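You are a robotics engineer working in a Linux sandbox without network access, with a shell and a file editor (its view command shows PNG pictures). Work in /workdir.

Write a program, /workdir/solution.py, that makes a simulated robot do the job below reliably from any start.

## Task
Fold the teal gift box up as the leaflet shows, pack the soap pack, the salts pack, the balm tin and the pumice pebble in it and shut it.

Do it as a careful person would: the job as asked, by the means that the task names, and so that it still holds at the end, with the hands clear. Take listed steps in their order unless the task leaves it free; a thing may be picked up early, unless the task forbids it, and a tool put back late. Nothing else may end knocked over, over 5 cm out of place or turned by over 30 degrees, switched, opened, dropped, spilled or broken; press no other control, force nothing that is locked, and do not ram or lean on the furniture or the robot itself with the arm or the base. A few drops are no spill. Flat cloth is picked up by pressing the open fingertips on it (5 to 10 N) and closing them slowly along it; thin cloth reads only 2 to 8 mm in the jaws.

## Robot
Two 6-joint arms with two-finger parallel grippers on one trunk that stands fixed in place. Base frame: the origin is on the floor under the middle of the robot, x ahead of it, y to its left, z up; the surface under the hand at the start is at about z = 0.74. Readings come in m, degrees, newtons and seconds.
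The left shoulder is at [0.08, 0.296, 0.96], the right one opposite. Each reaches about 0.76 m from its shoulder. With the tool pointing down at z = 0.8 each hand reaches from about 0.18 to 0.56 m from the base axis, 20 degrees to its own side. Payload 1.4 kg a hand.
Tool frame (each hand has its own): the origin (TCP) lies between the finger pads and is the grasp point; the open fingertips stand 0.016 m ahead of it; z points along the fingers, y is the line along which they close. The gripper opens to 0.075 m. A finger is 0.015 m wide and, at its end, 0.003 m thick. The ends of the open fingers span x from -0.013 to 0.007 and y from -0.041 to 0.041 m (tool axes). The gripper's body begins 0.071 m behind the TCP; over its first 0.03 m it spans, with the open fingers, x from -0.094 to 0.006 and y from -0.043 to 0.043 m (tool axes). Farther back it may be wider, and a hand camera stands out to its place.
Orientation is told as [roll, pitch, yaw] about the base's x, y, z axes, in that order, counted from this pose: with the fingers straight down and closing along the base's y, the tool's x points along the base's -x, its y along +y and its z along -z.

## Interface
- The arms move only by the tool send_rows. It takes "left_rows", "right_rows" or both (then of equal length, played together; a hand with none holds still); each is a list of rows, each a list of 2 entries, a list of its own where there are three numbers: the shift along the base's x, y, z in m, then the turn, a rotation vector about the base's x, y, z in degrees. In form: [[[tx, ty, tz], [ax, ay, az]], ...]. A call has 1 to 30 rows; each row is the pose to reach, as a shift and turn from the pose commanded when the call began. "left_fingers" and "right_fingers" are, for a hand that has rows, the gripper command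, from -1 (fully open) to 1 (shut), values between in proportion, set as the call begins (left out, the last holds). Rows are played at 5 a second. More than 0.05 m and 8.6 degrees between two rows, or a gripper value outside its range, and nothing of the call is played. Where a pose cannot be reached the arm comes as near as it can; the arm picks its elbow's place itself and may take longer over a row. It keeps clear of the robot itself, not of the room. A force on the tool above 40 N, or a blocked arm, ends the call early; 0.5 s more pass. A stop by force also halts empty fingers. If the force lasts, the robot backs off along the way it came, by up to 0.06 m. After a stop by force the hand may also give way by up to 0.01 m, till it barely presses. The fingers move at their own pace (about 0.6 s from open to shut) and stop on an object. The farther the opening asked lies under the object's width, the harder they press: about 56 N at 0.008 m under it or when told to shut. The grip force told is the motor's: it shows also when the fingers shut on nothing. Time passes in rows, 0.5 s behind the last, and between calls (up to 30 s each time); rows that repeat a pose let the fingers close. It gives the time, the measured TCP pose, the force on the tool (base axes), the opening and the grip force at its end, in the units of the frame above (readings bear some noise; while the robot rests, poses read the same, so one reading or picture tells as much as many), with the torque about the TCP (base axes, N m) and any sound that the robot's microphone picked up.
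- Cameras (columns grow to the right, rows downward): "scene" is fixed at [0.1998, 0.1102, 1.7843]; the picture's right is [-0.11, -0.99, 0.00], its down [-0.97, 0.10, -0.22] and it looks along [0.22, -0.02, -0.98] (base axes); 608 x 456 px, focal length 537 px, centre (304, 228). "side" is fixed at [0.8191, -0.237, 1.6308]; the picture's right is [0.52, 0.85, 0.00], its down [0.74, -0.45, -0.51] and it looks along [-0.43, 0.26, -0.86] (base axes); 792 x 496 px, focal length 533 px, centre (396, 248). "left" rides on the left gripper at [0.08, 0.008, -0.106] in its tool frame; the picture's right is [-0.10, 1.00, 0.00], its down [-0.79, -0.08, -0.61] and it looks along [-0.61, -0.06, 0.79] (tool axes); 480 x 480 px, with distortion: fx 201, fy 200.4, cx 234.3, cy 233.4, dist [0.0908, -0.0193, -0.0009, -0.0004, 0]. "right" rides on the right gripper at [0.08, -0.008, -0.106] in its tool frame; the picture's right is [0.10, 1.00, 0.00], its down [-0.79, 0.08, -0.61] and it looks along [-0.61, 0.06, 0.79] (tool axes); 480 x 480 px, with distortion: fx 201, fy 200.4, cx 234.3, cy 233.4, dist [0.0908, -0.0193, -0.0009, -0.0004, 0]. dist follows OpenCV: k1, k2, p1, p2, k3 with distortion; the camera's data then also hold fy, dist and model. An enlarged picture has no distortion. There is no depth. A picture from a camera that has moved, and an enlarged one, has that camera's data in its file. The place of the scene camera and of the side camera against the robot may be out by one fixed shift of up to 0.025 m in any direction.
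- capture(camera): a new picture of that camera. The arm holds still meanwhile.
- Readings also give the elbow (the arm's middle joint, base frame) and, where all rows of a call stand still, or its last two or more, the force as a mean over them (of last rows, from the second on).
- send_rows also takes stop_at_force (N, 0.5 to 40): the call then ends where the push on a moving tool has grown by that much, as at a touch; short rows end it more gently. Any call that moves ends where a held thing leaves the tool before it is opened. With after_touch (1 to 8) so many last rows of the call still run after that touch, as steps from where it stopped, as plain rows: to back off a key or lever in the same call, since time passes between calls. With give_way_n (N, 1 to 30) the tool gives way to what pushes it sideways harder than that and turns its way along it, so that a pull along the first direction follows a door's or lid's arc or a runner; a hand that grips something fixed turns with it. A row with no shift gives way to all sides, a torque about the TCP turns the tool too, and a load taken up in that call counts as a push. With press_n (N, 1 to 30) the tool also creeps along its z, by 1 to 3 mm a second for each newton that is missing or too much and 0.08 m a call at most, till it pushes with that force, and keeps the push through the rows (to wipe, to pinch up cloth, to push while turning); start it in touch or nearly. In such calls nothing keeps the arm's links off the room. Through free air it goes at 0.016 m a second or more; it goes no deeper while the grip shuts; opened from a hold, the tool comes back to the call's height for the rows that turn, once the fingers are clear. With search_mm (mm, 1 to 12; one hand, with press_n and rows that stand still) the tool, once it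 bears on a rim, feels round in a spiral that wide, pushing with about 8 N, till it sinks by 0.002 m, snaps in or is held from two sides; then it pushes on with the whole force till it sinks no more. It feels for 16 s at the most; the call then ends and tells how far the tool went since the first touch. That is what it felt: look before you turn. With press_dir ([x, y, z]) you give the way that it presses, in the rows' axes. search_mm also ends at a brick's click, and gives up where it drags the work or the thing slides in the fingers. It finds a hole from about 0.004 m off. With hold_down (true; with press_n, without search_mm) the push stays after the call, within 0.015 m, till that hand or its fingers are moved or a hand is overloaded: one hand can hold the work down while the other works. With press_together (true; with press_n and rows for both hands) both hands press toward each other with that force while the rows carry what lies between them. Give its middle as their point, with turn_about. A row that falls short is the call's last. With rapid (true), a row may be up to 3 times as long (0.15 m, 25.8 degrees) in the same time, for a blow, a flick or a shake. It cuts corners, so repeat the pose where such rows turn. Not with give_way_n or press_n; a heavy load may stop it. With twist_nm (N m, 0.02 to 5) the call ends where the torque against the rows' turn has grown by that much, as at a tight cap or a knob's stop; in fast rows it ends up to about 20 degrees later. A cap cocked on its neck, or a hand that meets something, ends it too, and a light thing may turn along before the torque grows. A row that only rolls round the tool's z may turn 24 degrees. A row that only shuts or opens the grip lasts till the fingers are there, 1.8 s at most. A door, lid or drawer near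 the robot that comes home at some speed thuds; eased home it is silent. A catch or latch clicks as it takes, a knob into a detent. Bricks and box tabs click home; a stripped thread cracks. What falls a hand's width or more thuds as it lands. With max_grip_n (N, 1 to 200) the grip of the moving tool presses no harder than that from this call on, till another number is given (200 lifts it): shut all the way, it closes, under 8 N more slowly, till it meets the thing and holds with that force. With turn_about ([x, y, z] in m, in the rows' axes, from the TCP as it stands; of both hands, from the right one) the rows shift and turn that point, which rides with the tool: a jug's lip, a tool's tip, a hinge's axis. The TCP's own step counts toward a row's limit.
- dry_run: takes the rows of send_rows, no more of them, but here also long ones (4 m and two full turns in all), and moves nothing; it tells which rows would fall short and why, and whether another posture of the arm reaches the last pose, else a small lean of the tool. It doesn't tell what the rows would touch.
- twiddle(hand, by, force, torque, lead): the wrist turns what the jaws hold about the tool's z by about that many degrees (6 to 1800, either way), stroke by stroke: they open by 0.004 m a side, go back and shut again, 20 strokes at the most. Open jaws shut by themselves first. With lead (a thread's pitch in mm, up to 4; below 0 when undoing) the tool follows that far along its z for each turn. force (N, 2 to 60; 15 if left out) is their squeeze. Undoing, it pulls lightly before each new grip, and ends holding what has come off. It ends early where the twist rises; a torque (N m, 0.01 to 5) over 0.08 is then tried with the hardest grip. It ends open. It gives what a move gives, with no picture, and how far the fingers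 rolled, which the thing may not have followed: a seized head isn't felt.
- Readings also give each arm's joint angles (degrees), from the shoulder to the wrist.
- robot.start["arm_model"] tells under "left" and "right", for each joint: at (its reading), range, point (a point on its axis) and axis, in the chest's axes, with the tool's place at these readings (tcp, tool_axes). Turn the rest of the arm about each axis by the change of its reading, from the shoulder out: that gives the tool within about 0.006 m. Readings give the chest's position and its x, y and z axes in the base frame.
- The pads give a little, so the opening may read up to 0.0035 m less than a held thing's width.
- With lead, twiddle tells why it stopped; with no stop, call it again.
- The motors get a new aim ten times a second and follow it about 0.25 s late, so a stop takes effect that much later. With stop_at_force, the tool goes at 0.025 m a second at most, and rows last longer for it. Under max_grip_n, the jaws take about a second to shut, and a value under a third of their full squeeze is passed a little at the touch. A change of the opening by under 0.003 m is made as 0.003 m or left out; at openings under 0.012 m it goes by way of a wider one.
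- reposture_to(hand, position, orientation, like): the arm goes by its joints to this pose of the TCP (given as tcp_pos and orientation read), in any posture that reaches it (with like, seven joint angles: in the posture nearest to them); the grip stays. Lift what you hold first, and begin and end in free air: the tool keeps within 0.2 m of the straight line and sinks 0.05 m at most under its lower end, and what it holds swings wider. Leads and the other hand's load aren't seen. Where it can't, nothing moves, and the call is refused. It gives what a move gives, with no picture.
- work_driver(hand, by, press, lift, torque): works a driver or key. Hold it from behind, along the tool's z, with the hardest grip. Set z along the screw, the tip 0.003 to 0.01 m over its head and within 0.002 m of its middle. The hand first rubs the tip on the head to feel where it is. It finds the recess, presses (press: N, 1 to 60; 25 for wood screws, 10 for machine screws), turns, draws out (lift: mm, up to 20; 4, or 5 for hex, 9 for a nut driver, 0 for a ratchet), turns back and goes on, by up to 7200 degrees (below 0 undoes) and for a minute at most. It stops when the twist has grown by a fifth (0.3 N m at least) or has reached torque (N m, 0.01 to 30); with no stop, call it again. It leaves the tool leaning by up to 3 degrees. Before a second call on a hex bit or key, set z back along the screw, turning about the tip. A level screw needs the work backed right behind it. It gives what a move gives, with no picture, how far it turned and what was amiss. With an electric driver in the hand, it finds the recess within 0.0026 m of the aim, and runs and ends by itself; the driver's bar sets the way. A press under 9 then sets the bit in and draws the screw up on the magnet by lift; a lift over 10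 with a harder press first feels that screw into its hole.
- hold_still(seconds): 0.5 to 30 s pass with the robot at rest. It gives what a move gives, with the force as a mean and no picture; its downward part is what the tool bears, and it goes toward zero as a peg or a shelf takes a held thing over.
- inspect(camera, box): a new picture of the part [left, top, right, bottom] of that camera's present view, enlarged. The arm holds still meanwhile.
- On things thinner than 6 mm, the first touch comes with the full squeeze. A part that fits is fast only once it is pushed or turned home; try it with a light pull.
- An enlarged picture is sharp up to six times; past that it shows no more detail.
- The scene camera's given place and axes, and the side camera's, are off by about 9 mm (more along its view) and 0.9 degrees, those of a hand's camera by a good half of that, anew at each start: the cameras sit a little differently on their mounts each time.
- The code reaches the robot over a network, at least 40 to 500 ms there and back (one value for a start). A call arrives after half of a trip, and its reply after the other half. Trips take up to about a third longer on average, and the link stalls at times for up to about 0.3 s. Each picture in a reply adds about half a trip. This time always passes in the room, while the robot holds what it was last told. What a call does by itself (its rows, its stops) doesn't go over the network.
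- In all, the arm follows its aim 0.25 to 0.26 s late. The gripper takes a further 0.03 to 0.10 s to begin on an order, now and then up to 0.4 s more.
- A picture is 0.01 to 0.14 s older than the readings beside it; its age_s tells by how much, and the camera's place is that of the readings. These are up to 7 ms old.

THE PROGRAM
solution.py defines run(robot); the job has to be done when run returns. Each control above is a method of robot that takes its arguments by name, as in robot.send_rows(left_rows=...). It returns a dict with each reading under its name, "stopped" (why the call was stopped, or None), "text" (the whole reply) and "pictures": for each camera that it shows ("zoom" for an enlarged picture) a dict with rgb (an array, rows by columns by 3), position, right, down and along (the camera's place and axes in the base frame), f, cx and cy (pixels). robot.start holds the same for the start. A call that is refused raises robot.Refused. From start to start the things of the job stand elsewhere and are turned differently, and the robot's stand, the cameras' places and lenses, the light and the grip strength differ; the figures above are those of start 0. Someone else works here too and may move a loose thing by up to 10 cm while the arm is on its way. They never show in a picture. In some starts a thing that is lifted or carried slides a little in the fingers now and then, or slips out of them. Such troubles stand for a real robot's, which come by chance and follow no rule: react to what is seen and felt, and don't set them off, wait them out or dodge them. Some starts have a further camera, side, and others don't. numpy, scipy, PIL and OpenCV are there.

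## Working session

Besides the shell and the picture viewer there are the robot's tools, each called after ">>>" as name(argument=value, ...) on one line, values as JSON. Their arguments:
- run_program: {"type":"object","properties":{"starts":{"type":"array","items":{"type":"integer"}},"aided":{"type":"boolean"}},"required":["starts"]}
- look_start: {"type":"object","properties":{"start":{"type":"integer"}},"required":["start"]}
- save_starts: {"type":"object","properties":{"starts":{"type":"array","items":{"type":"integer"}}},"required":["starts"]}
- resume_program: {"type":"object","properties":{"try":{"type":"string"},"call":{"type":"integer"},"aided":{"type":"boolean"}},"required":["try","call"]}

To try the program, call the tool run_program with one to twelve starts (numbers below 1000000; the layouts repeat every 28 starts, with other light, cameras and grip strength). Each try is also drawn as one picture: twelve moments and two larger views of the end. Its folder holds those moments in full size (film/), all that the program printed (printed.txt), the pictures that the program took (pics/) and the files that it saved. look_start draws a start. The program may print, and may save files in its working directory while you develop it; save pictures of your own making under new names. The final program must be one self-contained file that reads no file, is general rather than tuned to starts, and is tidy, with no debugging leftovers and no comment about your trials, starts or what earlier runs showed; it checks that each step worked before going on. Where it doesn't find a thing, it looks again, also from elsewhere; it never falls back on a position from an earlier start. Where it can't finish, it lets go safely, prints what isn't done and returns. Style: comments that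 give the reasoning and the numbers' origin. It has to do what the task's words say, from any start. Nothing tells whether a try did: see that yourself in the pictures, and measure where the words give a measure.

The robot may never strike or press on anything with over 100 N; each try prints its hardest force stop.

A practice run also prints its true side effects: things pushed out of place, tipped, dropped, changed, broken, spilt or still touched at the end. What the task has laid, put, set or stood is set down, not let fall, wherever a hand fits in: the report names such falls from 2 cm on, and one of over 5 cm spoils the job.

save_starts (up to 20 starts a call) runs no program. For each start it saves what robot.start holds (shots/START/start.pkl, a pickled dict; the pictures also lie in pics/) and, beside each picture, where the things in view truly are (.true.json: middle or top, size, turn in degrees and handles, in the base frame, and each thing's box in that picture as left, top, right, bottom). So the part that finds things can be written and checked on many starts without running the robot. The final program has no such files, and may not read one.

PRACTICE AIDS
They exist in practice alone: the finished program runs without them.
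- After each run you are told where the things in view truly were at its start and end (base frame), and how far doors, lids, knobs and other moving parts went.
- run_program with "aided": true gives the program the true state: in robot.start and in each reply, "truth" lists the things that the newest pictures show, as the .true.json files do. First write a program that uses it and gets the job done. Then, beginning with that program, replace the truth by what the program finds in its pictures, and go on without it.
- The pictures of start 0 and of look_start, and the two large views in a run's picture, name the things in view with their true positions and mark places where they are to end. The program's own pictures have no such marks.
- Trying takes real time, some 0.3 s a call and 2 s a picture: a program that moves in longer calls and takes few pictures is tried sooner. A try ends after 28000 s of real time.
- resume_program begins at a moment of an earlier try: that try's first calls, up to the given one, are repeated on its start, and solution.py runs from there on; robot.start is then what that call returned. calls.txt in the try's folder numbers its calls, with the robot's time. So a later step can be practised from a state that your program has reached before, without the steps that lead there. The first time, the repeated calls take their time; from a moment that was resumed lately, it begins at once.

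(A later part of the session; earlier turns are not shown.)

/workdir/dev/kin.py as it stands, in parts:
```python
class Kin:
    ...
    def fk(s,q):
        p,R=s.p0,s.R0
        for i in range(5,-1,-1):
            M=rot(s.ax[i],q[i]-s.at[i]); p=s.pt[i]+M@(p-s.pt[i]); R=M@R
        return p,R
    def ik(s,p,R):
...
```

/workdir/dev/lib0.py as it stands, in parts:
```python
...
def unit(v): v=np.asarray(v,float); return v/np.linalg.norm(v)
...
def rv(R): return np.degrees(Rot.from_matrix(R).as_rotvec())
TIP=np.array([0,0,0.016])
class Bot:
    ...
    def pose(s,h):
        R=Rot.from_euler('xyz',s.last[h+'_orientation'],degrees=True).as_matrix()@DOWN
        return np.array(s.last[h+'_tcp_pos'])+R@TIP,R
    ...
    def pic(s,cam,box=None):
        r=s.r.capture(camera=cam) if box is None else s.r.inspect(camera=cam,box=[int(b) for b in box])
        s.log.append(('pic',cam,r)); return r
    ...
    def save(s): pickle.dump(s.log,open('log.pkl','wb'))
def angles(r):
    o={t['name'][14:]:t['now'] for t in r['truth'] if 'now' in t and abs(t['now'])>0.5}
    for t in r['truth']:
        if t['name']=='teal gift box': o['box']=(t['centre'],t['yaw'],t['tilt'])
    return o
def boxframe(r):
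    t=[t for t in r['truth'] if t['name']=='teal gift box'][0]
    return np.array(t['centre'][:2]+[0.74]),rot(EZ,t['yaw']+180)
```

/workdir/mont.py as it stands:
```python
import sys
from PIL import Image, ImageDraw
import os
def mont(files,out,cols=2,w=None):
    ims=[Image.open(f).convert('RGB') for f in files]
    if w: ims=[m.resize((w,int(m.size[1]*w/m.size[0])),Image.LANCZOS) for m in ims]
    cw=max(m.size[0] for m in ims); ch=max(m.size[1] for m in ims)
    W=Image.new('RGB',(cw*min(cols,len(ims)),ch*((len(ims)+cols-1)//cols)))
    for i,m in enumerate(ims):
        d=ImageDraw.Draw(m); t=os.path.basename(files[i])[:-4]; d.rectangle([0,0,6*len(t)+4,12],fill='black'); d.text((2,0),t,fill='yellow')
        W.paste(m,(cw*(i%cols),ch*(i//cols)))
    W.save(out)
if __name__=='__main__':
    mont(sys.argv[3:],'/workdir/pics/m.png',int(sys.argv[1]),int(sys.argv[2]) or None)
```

>>> run_program(starts=[0], aided=true)

```text
start 0: the program ran to its end; ended at 83 s after 37 calls; force stops 0; side effects: none; picture: runs/006_start0/film.png
truly, at the start (base frame, m): teal gift box middle [0.386, 0.062, 0.741], turned -159.0 degrees; soap pack middle [0.326, 0.433, 0.751], turned -120.0 degrees; teal gift box inside top [0.387, 0.061, 0.743], turned -159.0 degrees; salts pack middle [0.531, -0.302, 0.751], turned -141.0 degrees; balm tin middle [0.316, -0.292, 0.75], turned 1.0 degrees; pumice pebble middle [0.446, 0.416, 0.751], turned 67.0 degrees; teal gift box inner wall middle [0.325, 0.221, 0.741], turned to 0.0 degrees (shut 90.0, open 0.0); teal gift box right back ear middle [0.311, -0.091, 0.741], turned to 0.0 degrees (shut 90.0, open 0.0); teal gift box wall top middle [0.335, 0.196, 0.741], turned to -0.0 degrees (shut 90.0, open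 0.0); teal gift box front wall middle [0.344, 0.17, 0.741], turned to -0.0 degrees (shut 90.0, open 0.0); teal gift box right lid wing middle [0.361, -0.194, 0.741], turned to 0.0 degrees (shut 90.0, open 0.0); teal gift box back wall middle [0.428, -0.046, 0.741], turned to -0.0 degrees (shut 90.0, open 0.0); teal gift box right side middle [0.269, 0.017, 0.741], turned to 0.0 degrees (shut 90.0, open 0.0); teal gift box left front ear middle [0.461, 0.217, 0.741], turned to -0.0 degrees (shut 90.0, open 0.0); teal gift box right front ear middle [0.227, 0.126, 0.741], turned to -0.0 degrees (shut 90.0, open 0.0); teal gift box lid middle [0.468, -0.149, 0.741], turned to 0.0 degrees (shut 90.0, open 0.0)
truly, at the end (base frame, m): teal gift box middle [0.386, 0.062, 0.741], turned -159.0 degrees; soap pack middle [0.326, 0.433, 0.751], turned -120.0 degrees; teal gift box inside top [0.387, 0.061, 0.743], turned -159.0 degrees; salts pack middle [0.531, -0.302, 0.751], turned -141.0 degrees; balm tin middle [0.316, -0.292, 0.75], turned 1.0 degrees; pumice pebble middle [0.446, 0.416, 0.751], turned 67.0 degrees; teal gift box lid flap middle [0.506, -0.248, 0.741], turned to 0.0 degrees (shut 90.0, open 0.0); teal gift box left front ear middle [0.461, 0.217, 0.741], turned to -0.0 degrees (shut 90.0, open 0.0); teal gift box lid middle [0.468, -0.149, 0.741], turned to 0.0 degrees (shut 90.0, open 0.0); teal gift box left side middle [0.503, 0.107, 0.741], turned to 0.0 degrees (shut 90.0, open 0.0); teal gift box left lid wing middle [0.577, -0.11, 0.741], turned to 0.0 degrees (shut 90.0, open 0.0); gift box leaflet middle [0.727, 0.098, 0.873], turned -94.0 degrees; teal gift box right lid wing middle [0.361, -0.194, 0.741], turned to 0.0 degrees (shut 90.0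, open 0.0); teal gift box front wall middle [0.344, 0.17, 0.741], turned to -0.0 degrees (shut 90.0, open 0.0); teal gift box back wall middle [0.428, -0.046, 0.741], turned to -0.0 degrees (shut 90.0, open 0.0); teal gift box wall top middle [0.335, 0.196, 0.741], turned to -0.0 degrees (shut 90.0, open 0.0)
truly, parts that move: teal gift box inner wall turns from 90 (shut) to 0 (open) degrees: 0 at the start, 0 to 0 on the way, 0 at the end; teal gift box right back ear turns from 90 (shut) to 0 (open) degrees: 0 at the start, 0 to 0 on the way, 0 at the end; teal gift box wall top turns from 90 (shut) to 0 (open) degrees: -0 at the start, -0 to -0 on the way, -0 at the end; teal gift box front wall turns from 90 (shut) to 0 (open) degrees: -0 at the start, -0 to -0 on the way, -0 at the end; teal gift box right lid wing turns from 90 (shut) to 0 (open) degrees: 0 at the start, 0 to 0 on the way, 0 at the end; teal gift box back wall turns from 90 (shut) to 0 (open) degrees: -0 at the start, -0 to -0 on the way, -0 at the end; teal gift box right side turns from 90 (shut) to 0 (open) degrees: 0 at the start, 0 to 0 on the way, 0 at the end; teal gift box left front ear turns from 90 (shut) to 0 (open) degrees: -0 at the start, -0 to -0 on the way, -0 at the end
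```

```bash
cd /workdir; R=$(ls -d runs/* | tail -1); python3 -c "
import numpy as np
np.set_printoptions(precision=2,suppress=True,linewidth=200)
o=np.load('$R/o.npy')
for r in o: print(r[0],r[1],r[7:13].round(1),r[13:19],r[19:25].round(1))
for a in (7,19): print([np.polyfit(np.radians(o[:,a+i]),o[:,a+6+i],1).round(2) for i in range(6)])
"
```

```text
2.5 0.0 [ 0.5 -1.9  2.5  0.5  0.2  1. ] [ 0.22  2.41  4.1   3.13 -0.08  0.11] [ 0.3 -1.2  1.2  0.8  1.1  1.5]
5.4 0.0 [ 0.5 -1.8  2.2  0.5  0.2  0.6] [ 0.35  1.54  3.15  2.62 -0.09  0.12] [ 0.2 -1.   0.9  0.7  0.9  0.8]
8.2 0.0 [ 0.4 -1.8  2.1  0.4  0.2  0.6] [ 0.17  1.89  3.58  2.88 -0.07  0.12] [ 0.2 -1.   0.8  0.7  0.8  0.8]
9.2 0.5 [ 0.  -1.3  1.5  0.  -0.2  0.1] [ 0.4  -0.45  0.11  0.46 -0.14  0.04] [-0.1 -0.5  0.3  0.2  0.4  0.3]
10.3 1.0 [-0.2 -0.8  1.  -0.5 -0.6 -0.3] [-0.12 -0.41 -0.68 -0.48  0.   -0.01] [-0.5 -0.1 -0.1 -0.3 -0.1 -0.2]
11.3 1.5 [-0.7 -0.3  0.5 -1.  -1.  -0.7] [-0.85 -1.36 -2.15 -1.56  0.24 -0.16] [-0.1  0.4  0.  -0.8 -0.4 -0.5]
12.4 2.0 [-0.3  0.2  0.  -1.4 -0.7 -0.8] [-0.64 -1.2  -2.5  -2.07  0.19 -0.14] [-0.4  0.9 -0.5 -1.  -0.9 -0.9]
13.6 2.5 [-0.5  0.7 -0.4 -1.3 -1.  -1. ] [-0.38 -1.59 -2.85 -2.25  0.1  -0.12] [-0.3  1.3 -0.3 -1.4 -0.8 -0.7]
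14.7 3.0 [-0.4  1.1 -0.4 -1.4 -0.7 -0.6] [-0.31 -1.19 -3.   -2.66  0.06 -0.14] [-0.4  1.7 -0.4 -1.3 -1.1 -0.9]
15.8 3.5 [-0.5  1.6 -0.4 -1.5 -0.9 -0.7] [-0.34 -1.43 -3.34 -2.83  0.09 -0.09] [-0.3  1.4  0.1 -1.3 -1.  -0.8]
17.0 4.0 [-0.4  2.1 -0.9 -0.7 -0.7 -0.8] [-0.36 -0.88 -2.22 -1.97  0.12 -0.12] [-0.3  1.6 -0.3 -1.3 -0.9 -0.6]
18.0 4.5 [-0.6  1.8 -0.8 -1.  -1.  -0.9] [-0.56 -0.98 -3.12 -2.88  0.21 -0.12] [-0.2  1.9 -0.5 -0.7 -0.9 -0.8]
19.1 5.0 [-0.4  1.9 -0.7 -1.3 -0.7 -0.8] [-0.46 -0.62 -2.72 -2.64  0.14 -0.1 ] [-0.1  1.8 -0.8 -0.9 -0.7 -0.6]
20.2 4.5 [ 0.   1.4 -0.2 -0.3 -0.2 -0.3] [ 0.16 -0.77 -2.17 -1.9  -0.07 -0.  ] [ 0.2  1.4 -0.3 -0.4 -0.2 -0.1]
21.2 4.0 [0.3 0.9 0.4 0.1 0.1 0.2] [ 0.4   0.65  0.16 -0.21 -0.12  0.07] [0.4 0.9 0.2 0.1 0.2 0.4]
22.3 3.5 [0.6 0.4 0.7 0.6 0.6 0.6] [-0.06  1.89  2.68  1.78 -0.03  0.04] [0.4 0.4 0.6 0.6 0.6 0.9]
23.4 3.0 [ 0.4 -0.1  1.   1.   0.6  0.7] [ 0.08  1.78  2.81  2.03 -0.05  0.07] [ 0.2 -0.1  0.7  1.1  0.6  0.7]
24.6 2.5 [ 0.6 -0.6  0.6  1.   0.9  0.7] [ 0.61  0.93  2.09  1.8  -0.18  0.11] [ 0.3 -0.5  0.4  0.8  0.8  0.9]
25.6 2.0 [ 0.4 -1.   0.9  1.1  0.7  0.7] [ 0.12  1.6   3.13  2.52 -0.06  0.09] [ 0.5 -1.   0.8  1.   0.8  0.9]
26.7 1.5 [ 0.5 -1.1  0.7  1.4  0.9  0.8] [ 0.35  1.4   3.25  2.82 -0.09  0.09] [ 0.5 -1.5  1.3  0.8  0.8  1. ]
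27.7 1.0 [ 0.6 -0.9  0.5  1.5  1.1  0.9] [ 0.33  1.48  3.33  2.85 -0.06  0.12] [ 0.4 -1.2  0.8  1.1  0.7  0.9]
28.8 0.5 [ 0.5 -1.4  1.   0.9  0.7  0.7] [ 0.25  0.63  2.19  2.11 -0.01  0.04] [ 0.4 -1.3  0.7  1.   0.7  1. ]
29.8 0.0 [ 0.6 -1.4  1.1  1.   1.   0.8] [ 0.48  1.76  3.21  2.55 -0.14  0.12] [ 0.4 -1.8  1.2  0.7  0.8  0.8]
43.5 12.0 [-0.6  1.8 -0.6 -0.9 -0.8 -1. ] [-0.56 -0.64 -2.39 -2.16  0.25 -0.09] [-0.3  1.8 -0.8 -0.6 -1.  -0.8]
45.4 12.0 [-0.5  1.8 -0.6 -0.9 -0.8 -0.9] [-0.63 -0.88 -2.55 -2.14  0.27 -0.13] [-0.3  1.8 -0.8 -0.5 -0.9 -0.7]
59.2 0.0 [ 0.5 -1.2  0.9  0.9  0.8  0.6] [ 0.37  1.97  4.16  3.5  -0.11  0.11] [ 0.6 -1.4  1.1  0.1  0.8  0.9]
64.9 12.0 [-0.7  1.7 -0.9 -1.1 -1.  -1.1] [-0.17 -0.79 -2.47 -2.13  0.08 -0.03] [-0.2  1.6 -0.7 -1.1 -0.9 -0.7]
66.7 12.0 [-0.7  1.7 -0.9 -0.5 -0.9 -0.7] [-0.01 -0.19 -1.76 -1.77  0.   -0.05] [-0.2  1.6 -0.7 -0.7 -0.9 -0.6]
72.4 0.0 [ 0.5 -1.3  1.1  1.3  0.9  0.8] [ 0.42  1.9   3.81  3.16 -0.09  0.11] [ 0.4 -1.2  1.   1.1  0.8  0.7]
74.4 12.0 [-0.5  1.8 -1.3 -1.2 -1.4 -1.6] [-0.08 -1.02 -2.95 -2.51  0.09 -0.01] [-0.2  2.1 -1.8 -0.8 -1.5 -1.3]
76.2 12.0 [-0.4  1.8 -1.3 -0.7 -0.9 -1.1] [ 0.07 -1.19 -2.75 -2.19  0.02 -0.04] [-0.1  2.  -1.7 -0.2 -1.  -0.7]
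78.3 0.0 [ 0.5 -1.2  0.6  1.7  1.3  1.2] [-0.28  1.93  3.69  3.03  0.09  0.04] [ 0.4 -1.2  1.2  1.   1.4  1.2]
79.7 12.0 [-0.7  1.6 -2.6 -0.9 -2.  -2.2] [ 0.3  -1.66 -3.28 -2.47 -0.02  0.01] [ 0.2  1.2 -1.4 -1.5 -1.8 -1.7]
81.5 12.0 [-0.5  1.6 -2.   0.  -1.1 -1.4] [ 0.13 -0.82 -2.38 -2.03 -0.05  0.01] [ 0.3  1.2 -1.3 -0.3 -0.7 -0.5]
83.1 0.0 [ 0.  -0.2  0.   1.6  1.3  0.9] [-0.03  1.75  3.48  2.92  0.09  0.06] [ 0.  -1.2  1.3  0.9  1.3  1.1]
[array([29.81,  0.  ]), array([-43.04,   0.38]), array([112.83,  -0.19]), array([124.75,   0.11]), array([-4.16,  0.01]), array([4.43, 0.01])]
[array([32.51,  0.  ]), array([-39.75,   0.43]), array([142.13,  -0.17]), array([133.99,   0.07]), array([-0.41, -0.01]), array([4.1 , 0.02])]
```

```bash
cd /workdir
cat > dev/lib1.py <<'E'
A=np.array
HANDS=('left','right')
DB=A([.42,1.5,.8,1.,.85,.8]); BIAS=A([0,.2,.1,0,0,0])
OFF0={'left':2*A([-0.1,0.6,-0.9,1.2,0.2,-0.8]),'right':2*A([0.1,-0.2,0.4,-0.4,0.3,-1.2])}
def tool(z,x=None,y=None):
    z=unit(z)
    if x is None: x=np.cross(y,z)
    x=unit(A(x)-z*(z@x)); return np.column_stack([x,np.cross(z,x),z])
def lean(az,t):
    az,t=np.radians([az,t]); return A([np.cos(az)*np.sin(t),np.sin(az)*np.sin(t),-np.cos(t)])
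class Bot1(Bot):
    def __init__(s,robot):
        s.r=robot; s.last=robot.start; s.log=[]; s.cams=robot.start['pictures']
        s.K={h:Kin(robot.start['arm_model'][h],A(robot.start['chest position'])) for h in HANDS}
        s.cmd={h:s.pose(h) for h in HANDS}; s.off=OFF0
        s.qc={h:s.K[h].ik(*s.cmd[h]) for h in HANDS}; s.qd=dict(s.qc); s.sg={h:np.zeros(6) for h in HANDS}
        s.des={h:s.K[h].fk(s.qc[h]+s.off[h]) for h in HANDS}
    def q(s,h): return A(s.last[h+'_joint angles'])[[0,1,3,4,5,6]]
    def true(s,h): return s.K[h].fk(s.q(h)+s.off[h])
    def W(s,p,R): return s.C+s.B@A(p)/1000,s.B@R
    def go(s,left=None,right=None,v=0.025,w=6,fl=None,fr=None,hold=0,**kw):
        P={h:p if isinstance(p,list) else [p] for h,p in (('left',left),('right',right)) if p is not None}
        m=max(len(p) for p in P.values()); seq={h:[] for h in P}
        for i in range(m):
            t={h:p[min(i,len(p)-1)] for h,p in P.items()}; cur=dict(s.des)
            n=max(1,max(int(np.ceil(max(np.linalg.norm(t[h][0]-cur[h][0])/v,np.linalg.norm(rv(t[h][1]@cur[h][1].T))/w))) for h in P))
            for k in range(1,n+1):
                qc={}
                for h in P:
                    d=Rot.from_matrix(t[h][1]@cur[h][1].T).as_rotvec(); K=s.K[h]
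                    s.des[h]=(cur[h][0]+(t[h][0]-cur[h][0])*k/n,Rot.from_rotvec(d*k/n).as_matrix()@cur[h][1])
                    q=K.ik(*s.des[h])-s.off[h]
                    s.sg[h]=np.clip(s.sg[h]+(q-s.qd[h])/.2,-1,1); s.qd[h]=q
                    c=q+DB*s.sg[h]-BIAS; lo=K.rng[:,0]+1; lo[2]=20; qc[h]=np.clip(c,lo,K.rng[:,1]-1)
                    if k==n and abs(qc[h]-c).max()>.5: print('LIMIT',h,q.round())
                for sub in range(1,30):
                    ps={h:[s.K[h].fk(s.qc[h]+(qc[h]-s.qc[h])*j/sub) for j in range(sub+1)] for h in P}
                    if all(np.linalg.norm(a[0]-b[0])<.045 and np.linalg.norm(rv(a[1]@b[1].T))<8.3 for p in ps.values() for a,b in zip(p,p[1:])): break
                for h in P: seq[h]+=ps[h][1:]; s.qc[h]=qc[h]
        for h in P: seq[h]+=[seq[h][-1]]*hold
        N=len(seq[h])
        for a in range(0,N,30):
            args=dict(kw)
            for h in P:
                p0,R0=s.cmd[h]
                args[h+'_rows']=[[((p-R@TIP)-(p0-R0@TIP)).tolist(),rv(R@R0.T).tolist()] for p,R in seq[h][a:a+30]]
                s.cmd[h]=seq[h][a:a+30][-1]
            if fl is not None: args['left_fingers']=fl
            if fr is not None: args['right_fingers']=fr
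            s.last=s.r.send_rows(**args)
            s.log.append(('go',dict(s.qc),s.last))
            for l in s.last['text'].split('\n'):
                if not l.startswith(('left_','right_','chest','clock','truth')) and 'joints allow' not in l: print('  >>',l[:200])
    def show(s,h,tag=''):
        p,R=s.true(h)
        print(tag,h[0],((p-s.C)@s.B*1000).round(1),'e',((p-s.des[h][0])@s.B*1000).round(1),'dq',(s.q(h)-s.qc[h]).round(1),'F',(A(s.last[h+'_contact_force'])@s.B).round(),angles(s.last))
E
cat > dev/e4.py <<'E'
def run(robot):
    b=Bot1(robot); b.C,b.B=boxframe(robot.start); W=b.W
    Rr=tool(lean(60,30),x=[-1,-.5,0]); Rl=tool(lean(-10,40),x=[0,1,0])
    b.go(left=W([-165,20,30],Rl),right=W([0,-50,30],Rr),fl=1,fr=1)
    for z in (10,3,-5,-15,-25):
        b.go(right=W([0,-50,z],Rr),v=.005); b.show('right',z)
    for z in (10,3,-1,-4):
        b.go(left=W([-162,20,z],Rl),v=.005); b.show('left',z)
    for x in (-155,-150,-145,-141):
        b.go(left=W([x,20,-3],Rl),v=.004); b.show('left',x)
    b.pic('left',[160,160,320,320]); b.pic('side')
    def arc(a,r): return W([-101.5-r*np.cos(np.radians(a)),20,r*np.sin(np.radians(a))],Rl)
    for a in (10,20,40):
        b.go(left=arc(a,40),v=.004); b.show('left',a)
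    b.pic('left',[160,160,320,320]); b.pic('side')
    for a in (20,5,40,60,40,20,60,90,60,40):
        b.go(left=arc(a,38),v=.005); b.show('left',a)
    b.pic('left'); b.pic('side')
    b.save()
E
cat dev/lib0.py dev/kin.py dev/lib1.py dev/e4.py > solution.py
```

```text
(no output)
```

>>> run_program(starts=[0], aided=true)

```text
start 0: the program ran to its end; ended at 44 s after 33 calls; force stops 0; side effects: none; picture: runs/007_start0/film.png
truly, at the start (base frame, m): teal gift box middle [0.386, 0.062, 0.741], turned -159.0 degrees; soap pack middle [0.326, 0.433, 0.751], turned -120.0 degrees; teal gift box inside top [0.387, 0.061, 0.743], turned -159.0 degrees; salts pack middle [0.531, -0.302, 0.751], turned -141.0 degrees; balm tin middle [0.316, -0.292, 0.75], turned 1.0 degrees; pumice pebble middle [0.446, 0.416, 0.751], turned 67.0 degrees; teal gift box inner wall middle [0.325, 0.221, 0.741], turned to 0.0 degrees (shut 90.0, open 0.0); teal gift box right back ear middle [0.311, -0.091, 0.741], turned to 0.0 degrees (shut 90.0, open 0.0); teal gift box wall top middle [0.335, 0.196, 0.741], turned to -0.0 degrees (shut 90.0, open 0.0); teal gift box front wall middle [0.344, 0.17, 0.741], turned to -0.0 degrees (shut 90.0, open 0.0); teal gift box right lid wing middle [0.361, -0.194, 0.741], turned to 0.0 degrees (shut 90.0, open 0.0); teal gift box back wall middle [0.428, -0.046, 0.741], turned to -0.0 degrees (shut 90.0, open 0.0); teal gift box right side middle [0.269, 0.017, 0.741], turned to 0.0 degrees (shut 90.0, open 0.0); teal gift box left front ear middle [0.461, 0.217, 0.741], turned to -0.0 degrees (shut 90.0, open 0.0); teal gift box right front ear middle [0.227, 0.126, 0.741], turned to -0.0 degrees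 (shut 90.0, open 0.0); teal gift box lid middle [0.468, -0.149, 0.741], turned to 0.0 degrees (shut 90.0, open 0.0)
truly, at the end (base frame, m): teal gift box middle [0.386, 0.062, 0.741], turned -159.0 degrees; soap pack middle [0.326, 0.433, 0.751], turned -120.0 degrees; teal gift box inside top [0.387, 0.061, 0.743], turned -159.0 degrees; salts pack middle [0.531, -0.302, 0.751], turned -141.0 degrees; balm tin middle [0.316, -0.292, 0.75], turned 1.0 degrees; pumice pebble middle [0.446, 0.416, 0.751], turned 67.0 degrees; teal gift box back wall middle [0.428, -0.046, 0.741], turned to -0.0 degrees (shut 90.0, open 0.0); teal gift box right front ear middle [0.227, 0.126, 0.741], turned to -0.0 degrees (shut 90.0, open 0.0); teal gift box right back ear middle [0.311, -0.091, 0.741], turned to 0.0 degrees (shut 90.0, open 0.0); teal gift box right side middle [0.269, 0.017, 0.741], turned to 0.0 degrees (shut 90.0, open 0.0); teal gift box front wall middle [0.344, 0.17, 0.741], turned to -0.0 degrees (shut 90.0, open 0.0); teal gift box wall top middle [0.335, 0.196, 0.741], turned to -0.0 degrees (shut 90.0, open 0.0); teal gift box inner wall middle [0.325, 0.221, 0.741], turned to 0.0 degrees (shut 90.0, open 0.0); teal gift box lid middle [0.468, -0.149, 0.741], turned to 0.0 degrees (shut 90.0, open 0.0); teal gift box left back ear middle [0.545, 0.0, 0.741], turned to 0.0 degrees (shut 90.0, open 0.0); teal gift box left side middle [0.503, 0.107, 0.741], turned to 0.0 degrees (shut 90.0, open 0.0)
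truly, parts that move: teal gift box inner wall turns from 90 (shut) to 0 (open) degrees: 0 at the start, 0 to 0 on the way, 0 at the end; teal gift box right back ear turns from 90 (shut) to 0 (open) degrees: 0 at the start, 0 to 0 on the way, 0 at the end; teal gift box wall top turns from 90 (shut) to 0 (open) degrees: -0 at the start, -0 to -0 on the way, -0 at the end; teal gift box front wall turns from 90 (shut) to 0 (open) degrees: -0 at the start, -0 to -0 on the way, -0 at the end; teal gift box right lid wing turns from 90 (shut) to 0 (open) degrees: 0 at the start, 0 to 0 on the way, 0 at the end; teal gift box back wall turns from 90 (shut) to 0 (open) degrees: -0 at the start, -0 to -0 on the way, -0 at the end; teal gift box right side turns from 90 (shut) to 0 (open) degrees: 0 at the start, 0 to 0 on the way, 0 at the end; teal gift box left front ear turns from 90 (shut) to 0 (open) degrees: -0 at the start, -0 to -0 on the way, -0 at the end
0.386, 0.062, 0.741], -159.0, 0)}
-155 l [-111.6   60.5   43.4] e [43.4 40.5 46.4] dq [-12.6 -13.4   5.5   8.1  -9.4   5.6] F [-2. -3. -2.] {'box': ([0.386, 0.062, 0.741], -159.0, 0)}
-150 l [-105.8   60.2   43.7] e [44.2 40.2 46.7] dq [-12.8 -13.3   5.1   8.3  -9.3   5.4] F [-2. -4. -2.] {'box': ([0.386, 0.062, 0.741], -159.0, 0)}
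-145 l [-101.2   60.8   43.9] e [43.8 40.8 46.9] dq [-12.8 -13.1   4.7   9.   -9.2   5.6] F [-3. -5. -2.] {'box': ([0.386, 0.062, 0.741], -159.0, 0)}
-141 l [-97.6  60.1  43.9] e [43.4 40.1 46.9] dq [-12.7 -13.    4.3   9.2  -9.    5.6] F [-2. -5. -2.] {'box': ([0.386, 0.062, 0.741], -159.0, 0)}
10 l [-96.6  66.6  50.8] e [44.3 46.6 43.9] dq [-13.  -12.4   4.3   7.8  -9.    5.4] F [-1. -2. -4.] {'box': ([0.386, 0.062, 0.741], -159.0, 0)}
20 l [-95.   68.2  56.6] e [44.  48.2 42.9] dq [-13.  -12.2   4.2   7.9  -9.    5.4] F [-2. -0. -5.] {'box': ([0.386, 0.062, 0.741], -159.0, 0)}
40 l [-89.2  71.2  67. ] e [43.  51.2 41.3] dq [-13.  -11.6   3.4   8.8  -8.6   5.7] F [-2.  0. -4.] {'box': ([0.386, 0.062, 0.741], -159.0, 0)}
20 l [-92.3  63.7  55. ] e [44.9 43.7 42. ] dq [-13.9 -14.8   4.5   9.3  -9.    3.6] F [1. 2. 2.] {'box': ([0.386, 0.062, 0.741], -159.0, 0)}
5 l [-93.8  56.6  48.6] e [45.6 36.6 45.3] dq [-13.9 -15.5   5.1   8.4  -9.1   3.5] F [ 1. -0.  2.] {'box': ([0.386, 0.062, 0.741], -159.0, 0)}
40 l [-87.8  70.1  67. ] e [42.8 50.1 42.5] dq [-12.9 -11.8   3.3   8.9  -8.5   5.7] F [-2.  1. -4.] {'box': ([0.386, 0.062, 0.741], -159.0, 0)}
60 l [-79.   69.8  72. ] e [41.5 49.8 39.1] dq [-13.  -10.8   2.3   9.9  -8.5   5.6] F [-1.  1. -5.] {'box': ([0.386, 0.062, 0.741], -159.0, 0)}
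40 l [-87.8  67.6  66.3] e [42.8 47.6 41.8] dq [-14.  -14.5   4.3   9.   -9.3   3.6] F [1. 6. 2.] {'box': ([0.386, 0.062, 0.741], -159.0, 0)}
20 l [-94.1  57.   57.3] e [43.1 37.  44.3] dq [-13.8 -15.2   4.7   9.1  -9.7   3.8] F [1. 3. 3.] {'box': ([0.386, 0.062, 0.741], -159.0, 0)}
60 l [-79.1  71.7  72.4] e [41.4 51.7 39.4] dq [-13.1 -10.7   2.1   9.9  -8.6   5.5] F [-1.  1. -5.] {'box': ([0.386, 0.062, 0.741], -159.0, 0)}
90 l [-62.6  71.4  77.2] e [38.9 51.4 39.2] dq [-13.2 -10.1   0.6  13.3  -8.7   6.2] F [-1.  0. -4.] {'box': ([0.386, 0.062, 0.741], -159.0, 0)}
60 l [-79.2  63.4  74.2] e [41.3 43.4 41.3] dq [-13.9 -13.9   3.1   9.1 -10.2   3.8] F [0. 4. 1.] {'box': ([0.386, 0.062, 0.741], -159.0, 0)}
40 l [-87.8  62.5  68.2] e [42.8 42.5 43.7] dq [-13.9 -14.5   3.6   9.  -10.2   3.6] F [2. 3. 2.] {'box': ([0.386, 0.062, 0.741], -159.0, 0)}
```

```bash
cd /workdir; R=$(ls -d runs/* | tail -1); cat $R/printed.txt; python3 mont.py 3 500 $(ls $R/pics/*.png | tail -6)
```

```text
  >> left hand out of reach, approached as far as the arm can: row 11 (row 11: the arm would meet the robot's body; short by 0.009 m and 2.0 degrees)
10 r [-27.1 -66.5  45.2] e [-27.1 -16.5  35.2] dq [ 0.1 -9.5  3.   8.8  6.5  8.2] F [ 1. -0.  3.] {'box': ([0.386, 0.062, 0.741], -159.0, 0)}
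3 r [-27.4 -66.6  38.8] e [-27.4 -16.6  35.8] dq [ 0.1 -9.7  3.3  8.7  6.5  8.2] F [ 1. -1.  3.] {'box': ([0.386, 0.062, 0.741], -159.0, 0)}
-5 r [-27.3 -66.5  30.8] e [-27.3 -16.5  35.8] dq [ 0.1 -9.8  3.5  8.6  6.5  8.2] F [ 1. -1.  3.] {'box': ([0.386, 0.062, 0.741], -159.0, 0)}
-15 r [-28.2 -66.8  20.8] e [-28.2 -16.8  35.8] dq [  0.1 -10.1   4.2   8.2   6.5   8.2] F [0. 0. 3.] {'box': ([0.386, 0.062, 0.741], -159.0, 0)}
-25 r [-27.6 -66.6  10.3] e [-27.6 -16.6  35.3] dq [  0.1 -10.    4.4   8.    6.5   8.2] F [1. 0. 3.] {'box': ([0.386, 0.062, 0.741], -159.0, 0)}
10 l [-120.3   62.4   50.3] e [41.7 42.4 40.3] dq [-12.3 -15.5   5.7   7.3  -9.5   5.4] F [-1. -0.  3.] {'box': ([0.386, 0.062, 0.741], -159.0, 0)}
3 l [-118.6   62.7   43.9] e [43.4 42.7 40.9] dq [-12.6 -15.7   6.1   7.   -9.5   5.1] F [-1. -1.  3.] {'box': ([0.386, 0.062, 0.741], -159.0, 0)}
-1 l [-118.6   62.3   39.9] e [43.4 42.3 40.9] dq [-12.6 -15.7   6.2   6.9  -9.5   5.1] F [-2. -1.  4.] {'box': ([0.386, 0.062, 0.741], -159.0, 0)}
-4 l [-118.6   61.6   38.3] e [43.4 41.6 42.3] dq [-12.6 -15.9   6.3   7.1  -9.5   5.1] F [-1. -1.  3.] {'box': ([0.386, 0.062, 0.741], -159.0, 0)}
-155 l [-111.6   60.5   43.4] e [43.4 40.5 46.4] dq [-12.6 -13.4   5.5   8.1  -9.4   5.6] F [-2. -3. -2.] {'box': ([0.386, 0.062, 0.741], -159.0, 0)}
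-150 l [-105.8   60.2   43.7] e [44.2 40.2 46.7] dq [-12.8 -13.3   5.1   8.3  -9.3   5.4] F [-2. -4. -2.] {'box': ([0.386, 0.062, 0.741], -159.0, 0)}
-145 l [-101.2   60.8   43.9] e [43.8 40.8 46.9] dq [-12.8 -13.1   4.7   9.   -9.2   5.6] F [-3. -5. -2.] {'box': ([0.386, 0.062, 0.741], -159.0, 0)}
-141 l [-97.6  60.1  43.9] e [43.4 40.1 46.9] dq [-12.7 -13.    4.3   9.2  -9.    5.6] F [-2. -5. -2.] {'box': ([0.386, 0.062, 0.741], -159.0, 0)}
10 l [-96.6  66.6  50.8] e [44.3 46.6 43.9] dq [-13.  -12.4   4.3   7.8  -9.    5.4] F [-1. -2. -4.] {'box': ([0.386, 0.062, 0.741], -159.0, 0)}
20 l [-95.   68.2  56.6] e [44.  48.2 42.9] dq [-13.  -12.2   4.2   7.9  -9.    5.4] F [-2. -0. -5.] {'box': ([0.386, 0.062, 0.741], -159.0, 0)}
40 l [-89.2  71.2  67. ] e [43.  51.2 41.3] dq [-13.  -11.6   3.4   8.8  -8.6   5.7] F [-2.  0. -4.] {'box': ([0.386, 0.062, 0.741], -159.0, 0)}
20 l [-92.3  63.7  55. ] e [44.9 43.7 42. ] dq [-13.9 -14.8   4.5   9.3  -9.    3.6] F [1. 2. 2.] {'box': ([0.386, 0.062, 0.741], -159.0, 0)}
5 l [-93.8  56.6  48.6] e [45.6 36.6 45.3] dq [-13.9 -15.5   5.1   8.4  -9.1   3.5] F [ 1. -0.  2.] {'box': ([0.386, 0.062, 0.741], -159.0, 0)}
40 l [-87.8  70.1  67. ] e [42.8 50.1 42.5] dq [-12.9 -11.8   3.3   8.9  -8.5   5.7] F [-2.  1. -4.] {'box': ([0.386, 0.062, 0.741], -159.0, 0)}
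60 l [-79.   69.8  72. ] e [41.5 49.8 39.1] dq [-13.  -10.8   2.3   9.9  -8.5   5.6] F [-1.  1. -5.] {'box': ([0.386, 0.062, 0.741], -159.0, 0)}
40 l [-87.8  67.6  66.3] e [42.8 47.6 41.8] dq [-14.  -14.5   4.3   9.   -9.3   3.6] F [1. 6. 2.] {'box': ([0.386, 0.062, 0.741], -159.0, 0)}
20 l [-94.1  57.   57.3] e [43.1 37.  44.3] dq [-13.8 -15.2   4.7   9.1  -9.7   3.8] F [1. 3. 3.] {'box': ([0.386, 0.062, 0.741], -159.0, 0)}
60 l [-79.1  71.7  72.4] e [41.4 51.7 39.4] dq [-13.1 -10.7   2.1   9.9  -8.6   5.5] F [-1.  1. -5.] {'box': ([0.386, 0.062, 0.741], -159.0, 0)}
90 l [-62.6  71.4  77.2] e [38.9 51.4 39.2] dq [-13.2 -10.1   0.6  13.3  -8.7   6.2] F [-1.  0. -4.] {'box': ([0.386, 0.062, 0.741], -159.0, 0)}
60 l [-79.2  63.4  74.2] e [41.3 43.4 41.3] dq [-13.9 -13.9   3.1   9.1 -10.2   3.8] F [0. 4. 1.] {'box': ([0.386, 0.062, 0.741], -159.0, 0)}
40 l [-87.8  62.5  68.2] e [42.8 42.5 43.7] dq [-13.9 -14.5   3.6   9.  -10.2   3.6] F [2. 3. 2.] {'box': ([0.386, 0.062, 0.741], -159.0, 0)}
```

View /workdir/pics/m.png

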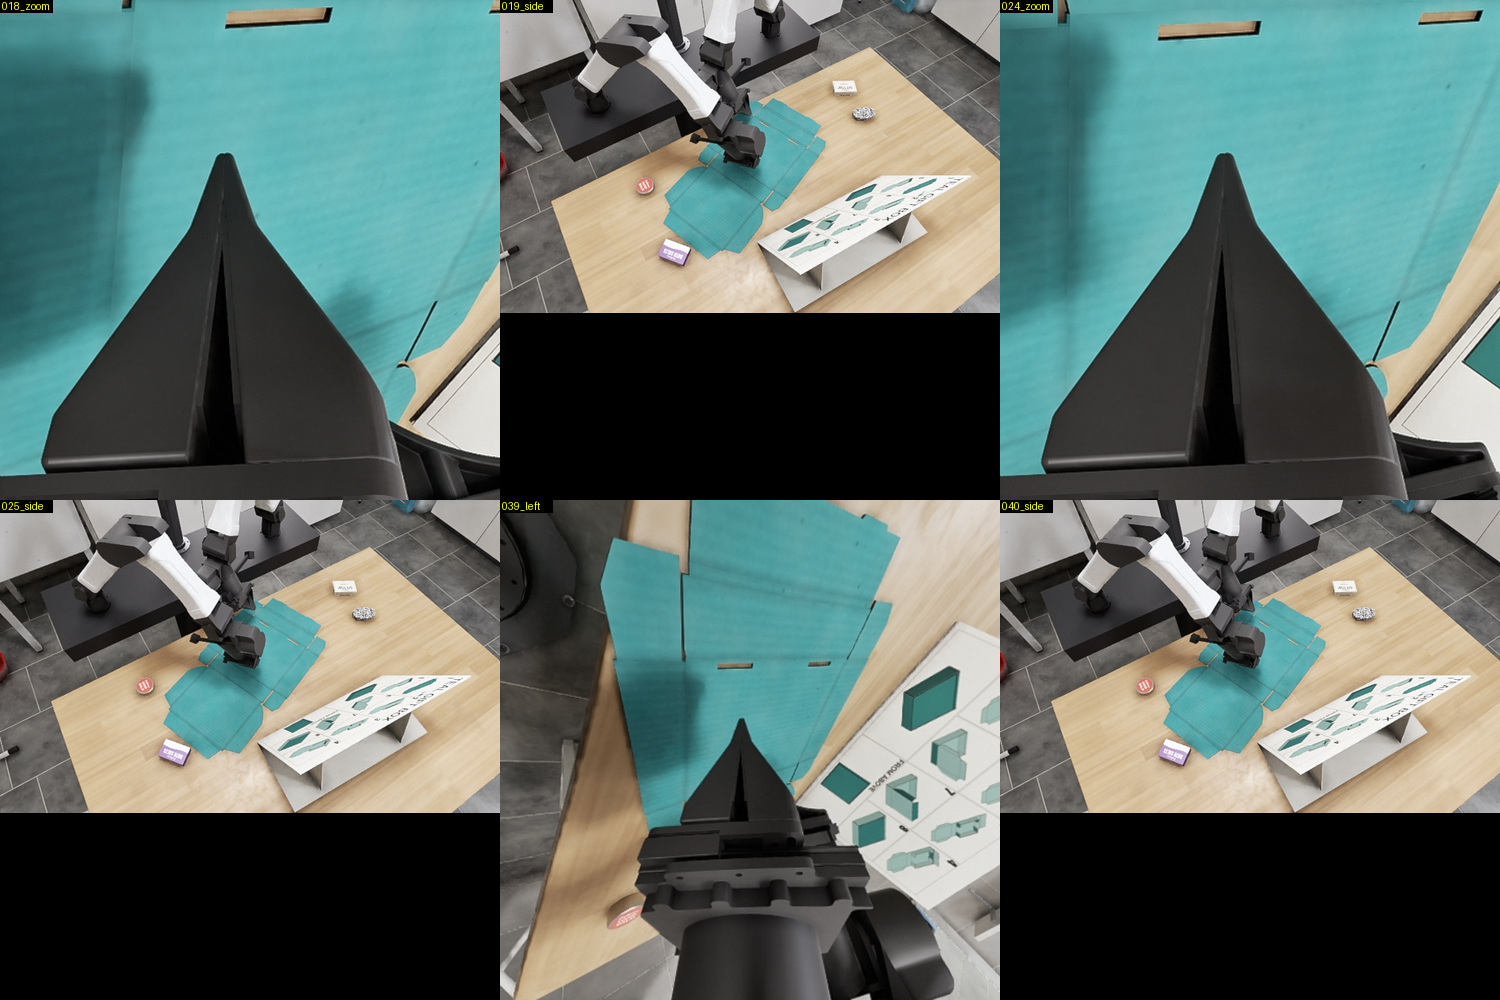

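```bash
cd /workdir; python3 - <<'E'
s=open('dev/lib1.py').read()
s=s.replace("""            if fl is not None: args['left_fingers']=fl
""","""            d=s.r.dry_run(**{k:v for k,v in args.items() if k.endswith('_rows')})
            if 'short' in d['text'] and not hasattr(s,'nodry'): print('DRY',d['text'][:400]); raise SystemError('dry')
            if fl is not None: args['left_fingers']=fl
""")
s="""_out=open('out.txt','w')
import builtins
def print(*a,**k): builtins.print(*a,**k,file=_out,flush=True)
"""+s
open('dev/lib1.py','w').write(s)
s=open('dev/e4.py').read()
s=s.replace("lean(-10,40)","lean(-20,22)").replace("[0,-50,","[0,-80,")
s=s.replace("    b.go(left=W([-165","""    print(robot.dry_run(left_rows=[[[0,0,.01],[0,0,0]]])['text'])
    for d in ([-.2,-.2,-.1],[-.25,-.23,-.04],[0,-.33,0],[0,0,-.3]): print(robot.dry_run(left_rows=[[list(A(d)*(i+1)/30),[0,0,0]] for i in range(30)])['text'][:600])
    b.go(left=W([-165""")
open('dev/e4.py','w').write(s)
E
cat dev/lib0.py dev/kin.py dev/lib1.py dev/e4.py > solution.py
cat > last.sh <<'E'
ls -d /workdir/runs/* | sort -V | tail -1
E
chmod +x last.sh
```

```text
(no output)
```

>>> run_program(starts=[0], aided=true)

```text
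start 0: the program crashed; ended at 2 s after 6 calls; force stops 0; side effects: none; picture: runs/008_start0/film.png
truly, at the start (base frame, m): teal gift box middle [0.386, 0.062, 0.741], turned -159.0 degrees; soap pack middle [0.326, 0.433, 0.751], turned -120.0 degrees; teal gift box inside top [0.387, 0.061, 0.743], turned -159.0 degrees; salts pack middle [0.531, -0.302, 0.751], turned -141.0 degrees; balm tin middle [0.316, -0.292, 0.75], turned 1.0 degrees; pumice pebble middle [0.446, 0.416, 0.751], turned 67.0 degrees; teal gift box inner wall middle [0.325, 0.221, 0.741], turned to 0.0 degrees (shut 90.0, open 0.0); teal gift box right back ear middle [0.311, -0.091, 0.741], turned to 0.0 degrees (shut 90.0, open 0.0); teal gift box wall top middle [0.335, 0.196, 0.741], turned to -0.0 degrees (shut 90.0, open 0.0); teal gift box front wall middle [0.344, 0.17, 0.741], turned to -0.0 degrees (shut 90.0, open 0.0); teal gift box right lid wing middle [0.361, -0.194, 0.741], turned to 0.0 degrees (shut 90.0, open 0.0); teal gift box back wall middle [0.428, -0.046, 0.741], turned to -0.0 degrees (shut 90.0, open 0.0); teal gift box right side middle [0.269, 0.017, 0.741], turned to 0.0 degrees (shut 90.0, open 0.0); teal gift box left front ear middle [0.461, 0.217, 0.741], turned to -0.0 degrees (shut 90.0, open 0.0); teal gift box right front ear middle [0.227, 0.126, 0.741], turned to -0.0 degrees (shut 90.0, open 0.0); teal gift box lid middle [0.468, -0.149, 0.741], turned to 0.0 degrees (shut 90.0, open 0.0)
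truly, at the end (base frame, m): teal gift box middle [0.386, 0.062, 0.741], turned -159.0 degrees; soap pack middle [0.326, 0.433, 0.751], turned -120.0 degrees; teal gift box inside top [0.387, 0.061, 0.743], turned -159.0 degrees; salts pack middle [0.531, -0.302, 0.751], turned -141.0 degrees; balm tin middle [0.316, -0.292, 0.75], turned 1.0 degrees; pumice pebble middle [0.446, 0.416, 0.751], turned 67.0 degrees; teal gift box inner wall middle [0.325, 0.221, 0.741], turned to 0.0 degrees (shut 90.0, open 0.0); teal gift box right back ear middle [0.311, -0.091, 0.741], turned to 0.0 degrees (shut 90.0, open 0.0); teal gift box wall top middle [0.335, 0.196, 0.741], turned to -0.0 degrees (shut 90.0, open 0.0); teal gift box front wall middle [0.344, 0.17, 0.741], turned to -0.0 degrees (shut 90.0, open 0.0); teal gift box right lid wing middle [0.361, -0.194, 0.741], turned to 0.0 degrees (shut 90.0, open 0.0); teal gift box back wall middle [0.428, -0.046, 0.741], turned to -0.0 degrees (shut 90.0, open 0.0); teal gift box right side middle [0.269, 0.017, 0.741], turned to 0.0 degrees (shut 90.0, open 0.0); teal gift box left front ear middle [0.461, 0.217, 0.741], turned to -0.0 degrees (shut 90.0, open 0.0); teal gift box right front ear middle [0.227, 0.126, 0.741], turned to -0.0 degrees (shut 90.0, open 0.0); teal gift box lid middle [0.468, -0.149, 0.741], turned to 0.0 degrees (shut 90.0, open 0.0)
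truly, parts that move: teal gift box inner wall turns from 90 (shut) to 0 (open) degrees: 0 at the start, 0 to 0 on the way, 0 at the end; teal gift box right back ear turns from 90 (shut) to 0 (open) degrees: 0 at the start, 0 to 0 on the way, 0 at the end; teal gift box wall top turns from 90 (shut) to 0 (open) degrees: -0 at the start, -0 to -0 on the way, -0 at the end; teal gift box front wall turns from 90 (shut) to 0 (open) degrees: -0 at the start, -0 to -0 on the way, -0 at the end; teal gift box right lid wing turns from 90 (shut) to 0 (open) degrees: 0 at the start, 0 to 0 on the way, 0 at the end; teal gift box back wall turns from 90 (shut) to 0 (open) degrees: -0 at the start, -0 to -0 on the way, -0 at the end; teal gift box right side turns from 90 (shut) to 0 (open) degrees: 0 at the start, 0 to 0 on the way, 0 at the end; teal gift box left front ear turns from 90 (shut) to 0 (open) degrees: -0 at the start, -0 to -0 on the way, -0 at the end
Traceback (most recent call last):
  File "solution.py", line 162, in run
    b.go(left=W([-165,20,30],Rl),right=W([0,-80,30],Rr),fl=1,fr=1)
    ~~~~^^^^^^^^^^^^^^^^^^^^^^^^^^^^^^^^^^^^^^^^^^^^^^^^^^^^^^^^^^
  File "solution.py", line 147, in go
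    if 'short' in d['text'] and not hasattr(s,'nodry'): print('DRY',d['text'][:400]); raise SystemError('dry')
                                                                                      ^^^^^^^^^^^^^^^^^^^^^^^^
SystemError: dry
```

```bash
cd /workdir; R=$(./last.sh); cat $R/out.txt; python3 mont.py 3 500 $(ls $R/pics/*.png | tail -6)
```

```text
every row is in reach
left hand would fall short: row 23, 24, 25, 26, 27, 28, 29, 30 (row 23: the arm would meet the robot's body; short by 0.008 m and 0.0 degrees; no clear posture reaches the last pose from here)
left hand would fall short: row 29, 30 (row 29: the arm would meet the robot's body; short by 0.006 m and 0.0 degrees; no clear posture reaches the last pose from here; it does with the tool turned by [-15.0, 0.0, 0.0] degrees about the base axes)
left hand would fall short: row 18, 19, 20, 21, 22, 23, 24, 25, 26, 27, 28, 29, 30 (row 18: the arm would meet the other arm; short by 0.01 m and 0.0 degrees; no clear posture reaches the last pose from here)
every row is in reach
DRY left hand would fall short: row 10, 11, 12 (row 10: the arm would meet the robot's body; short by 0.007 m and 2.0 degrees; no clear posture reaches the last pose from here)
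```

```bash
cd /workdir
python3 - <<'E'
s=open('dev/e4.py').read()
a=s.index("    print(robot.dry_run(left_rows=[[[0,0,.01]"); b=s.index("    b.go(left=W([-165")
s=s[:a]+"""    R1=tool(lean(-50,10),x=[-1,1,0]); R2=tool(lean(0,10),x=[-1,0,0])
    b.go(left=W([0,60,30],R1),right=W([-30,-200,30],R2),fl=1,fr=1)
    for z in (10,3,-5,-12):
        b.go(left=W([0,60,z],R1),right=W([-30,-200,z],R2),v=.005); b.show('left',z); b.show('right',z)
    b.C=A([.43,.04,.74]); b.B=np.eye(3)
    b.go(left=W([0,60,z],R1),right=W([-30,-200,z],R2),v=.006); b.show('left',z); b.show('right',z)
    b.go(left=W([0,60,40],R1),right=W([-30,-200,40],R2),v=.01); b.show('left')
    r=b.pic('scene'); print(angles(r)); b.C,b.B=boxframe(r)
"""+s[b:]
s=s.replace("def run(robot):\n    b=Bot1(robot);","def run(robot):\n  b=Bot1(robot)\n  try: main(b,robot)\n  except SystemError: pass\n  b.save()\ndef main(b,robot):\n   ")
open('dev/e4.py','w').write(s)
E
cat dev/lib0.py dev/kin.py dev/lib1.py dev/e4.py > solution.py
```

```text
(no output)
```

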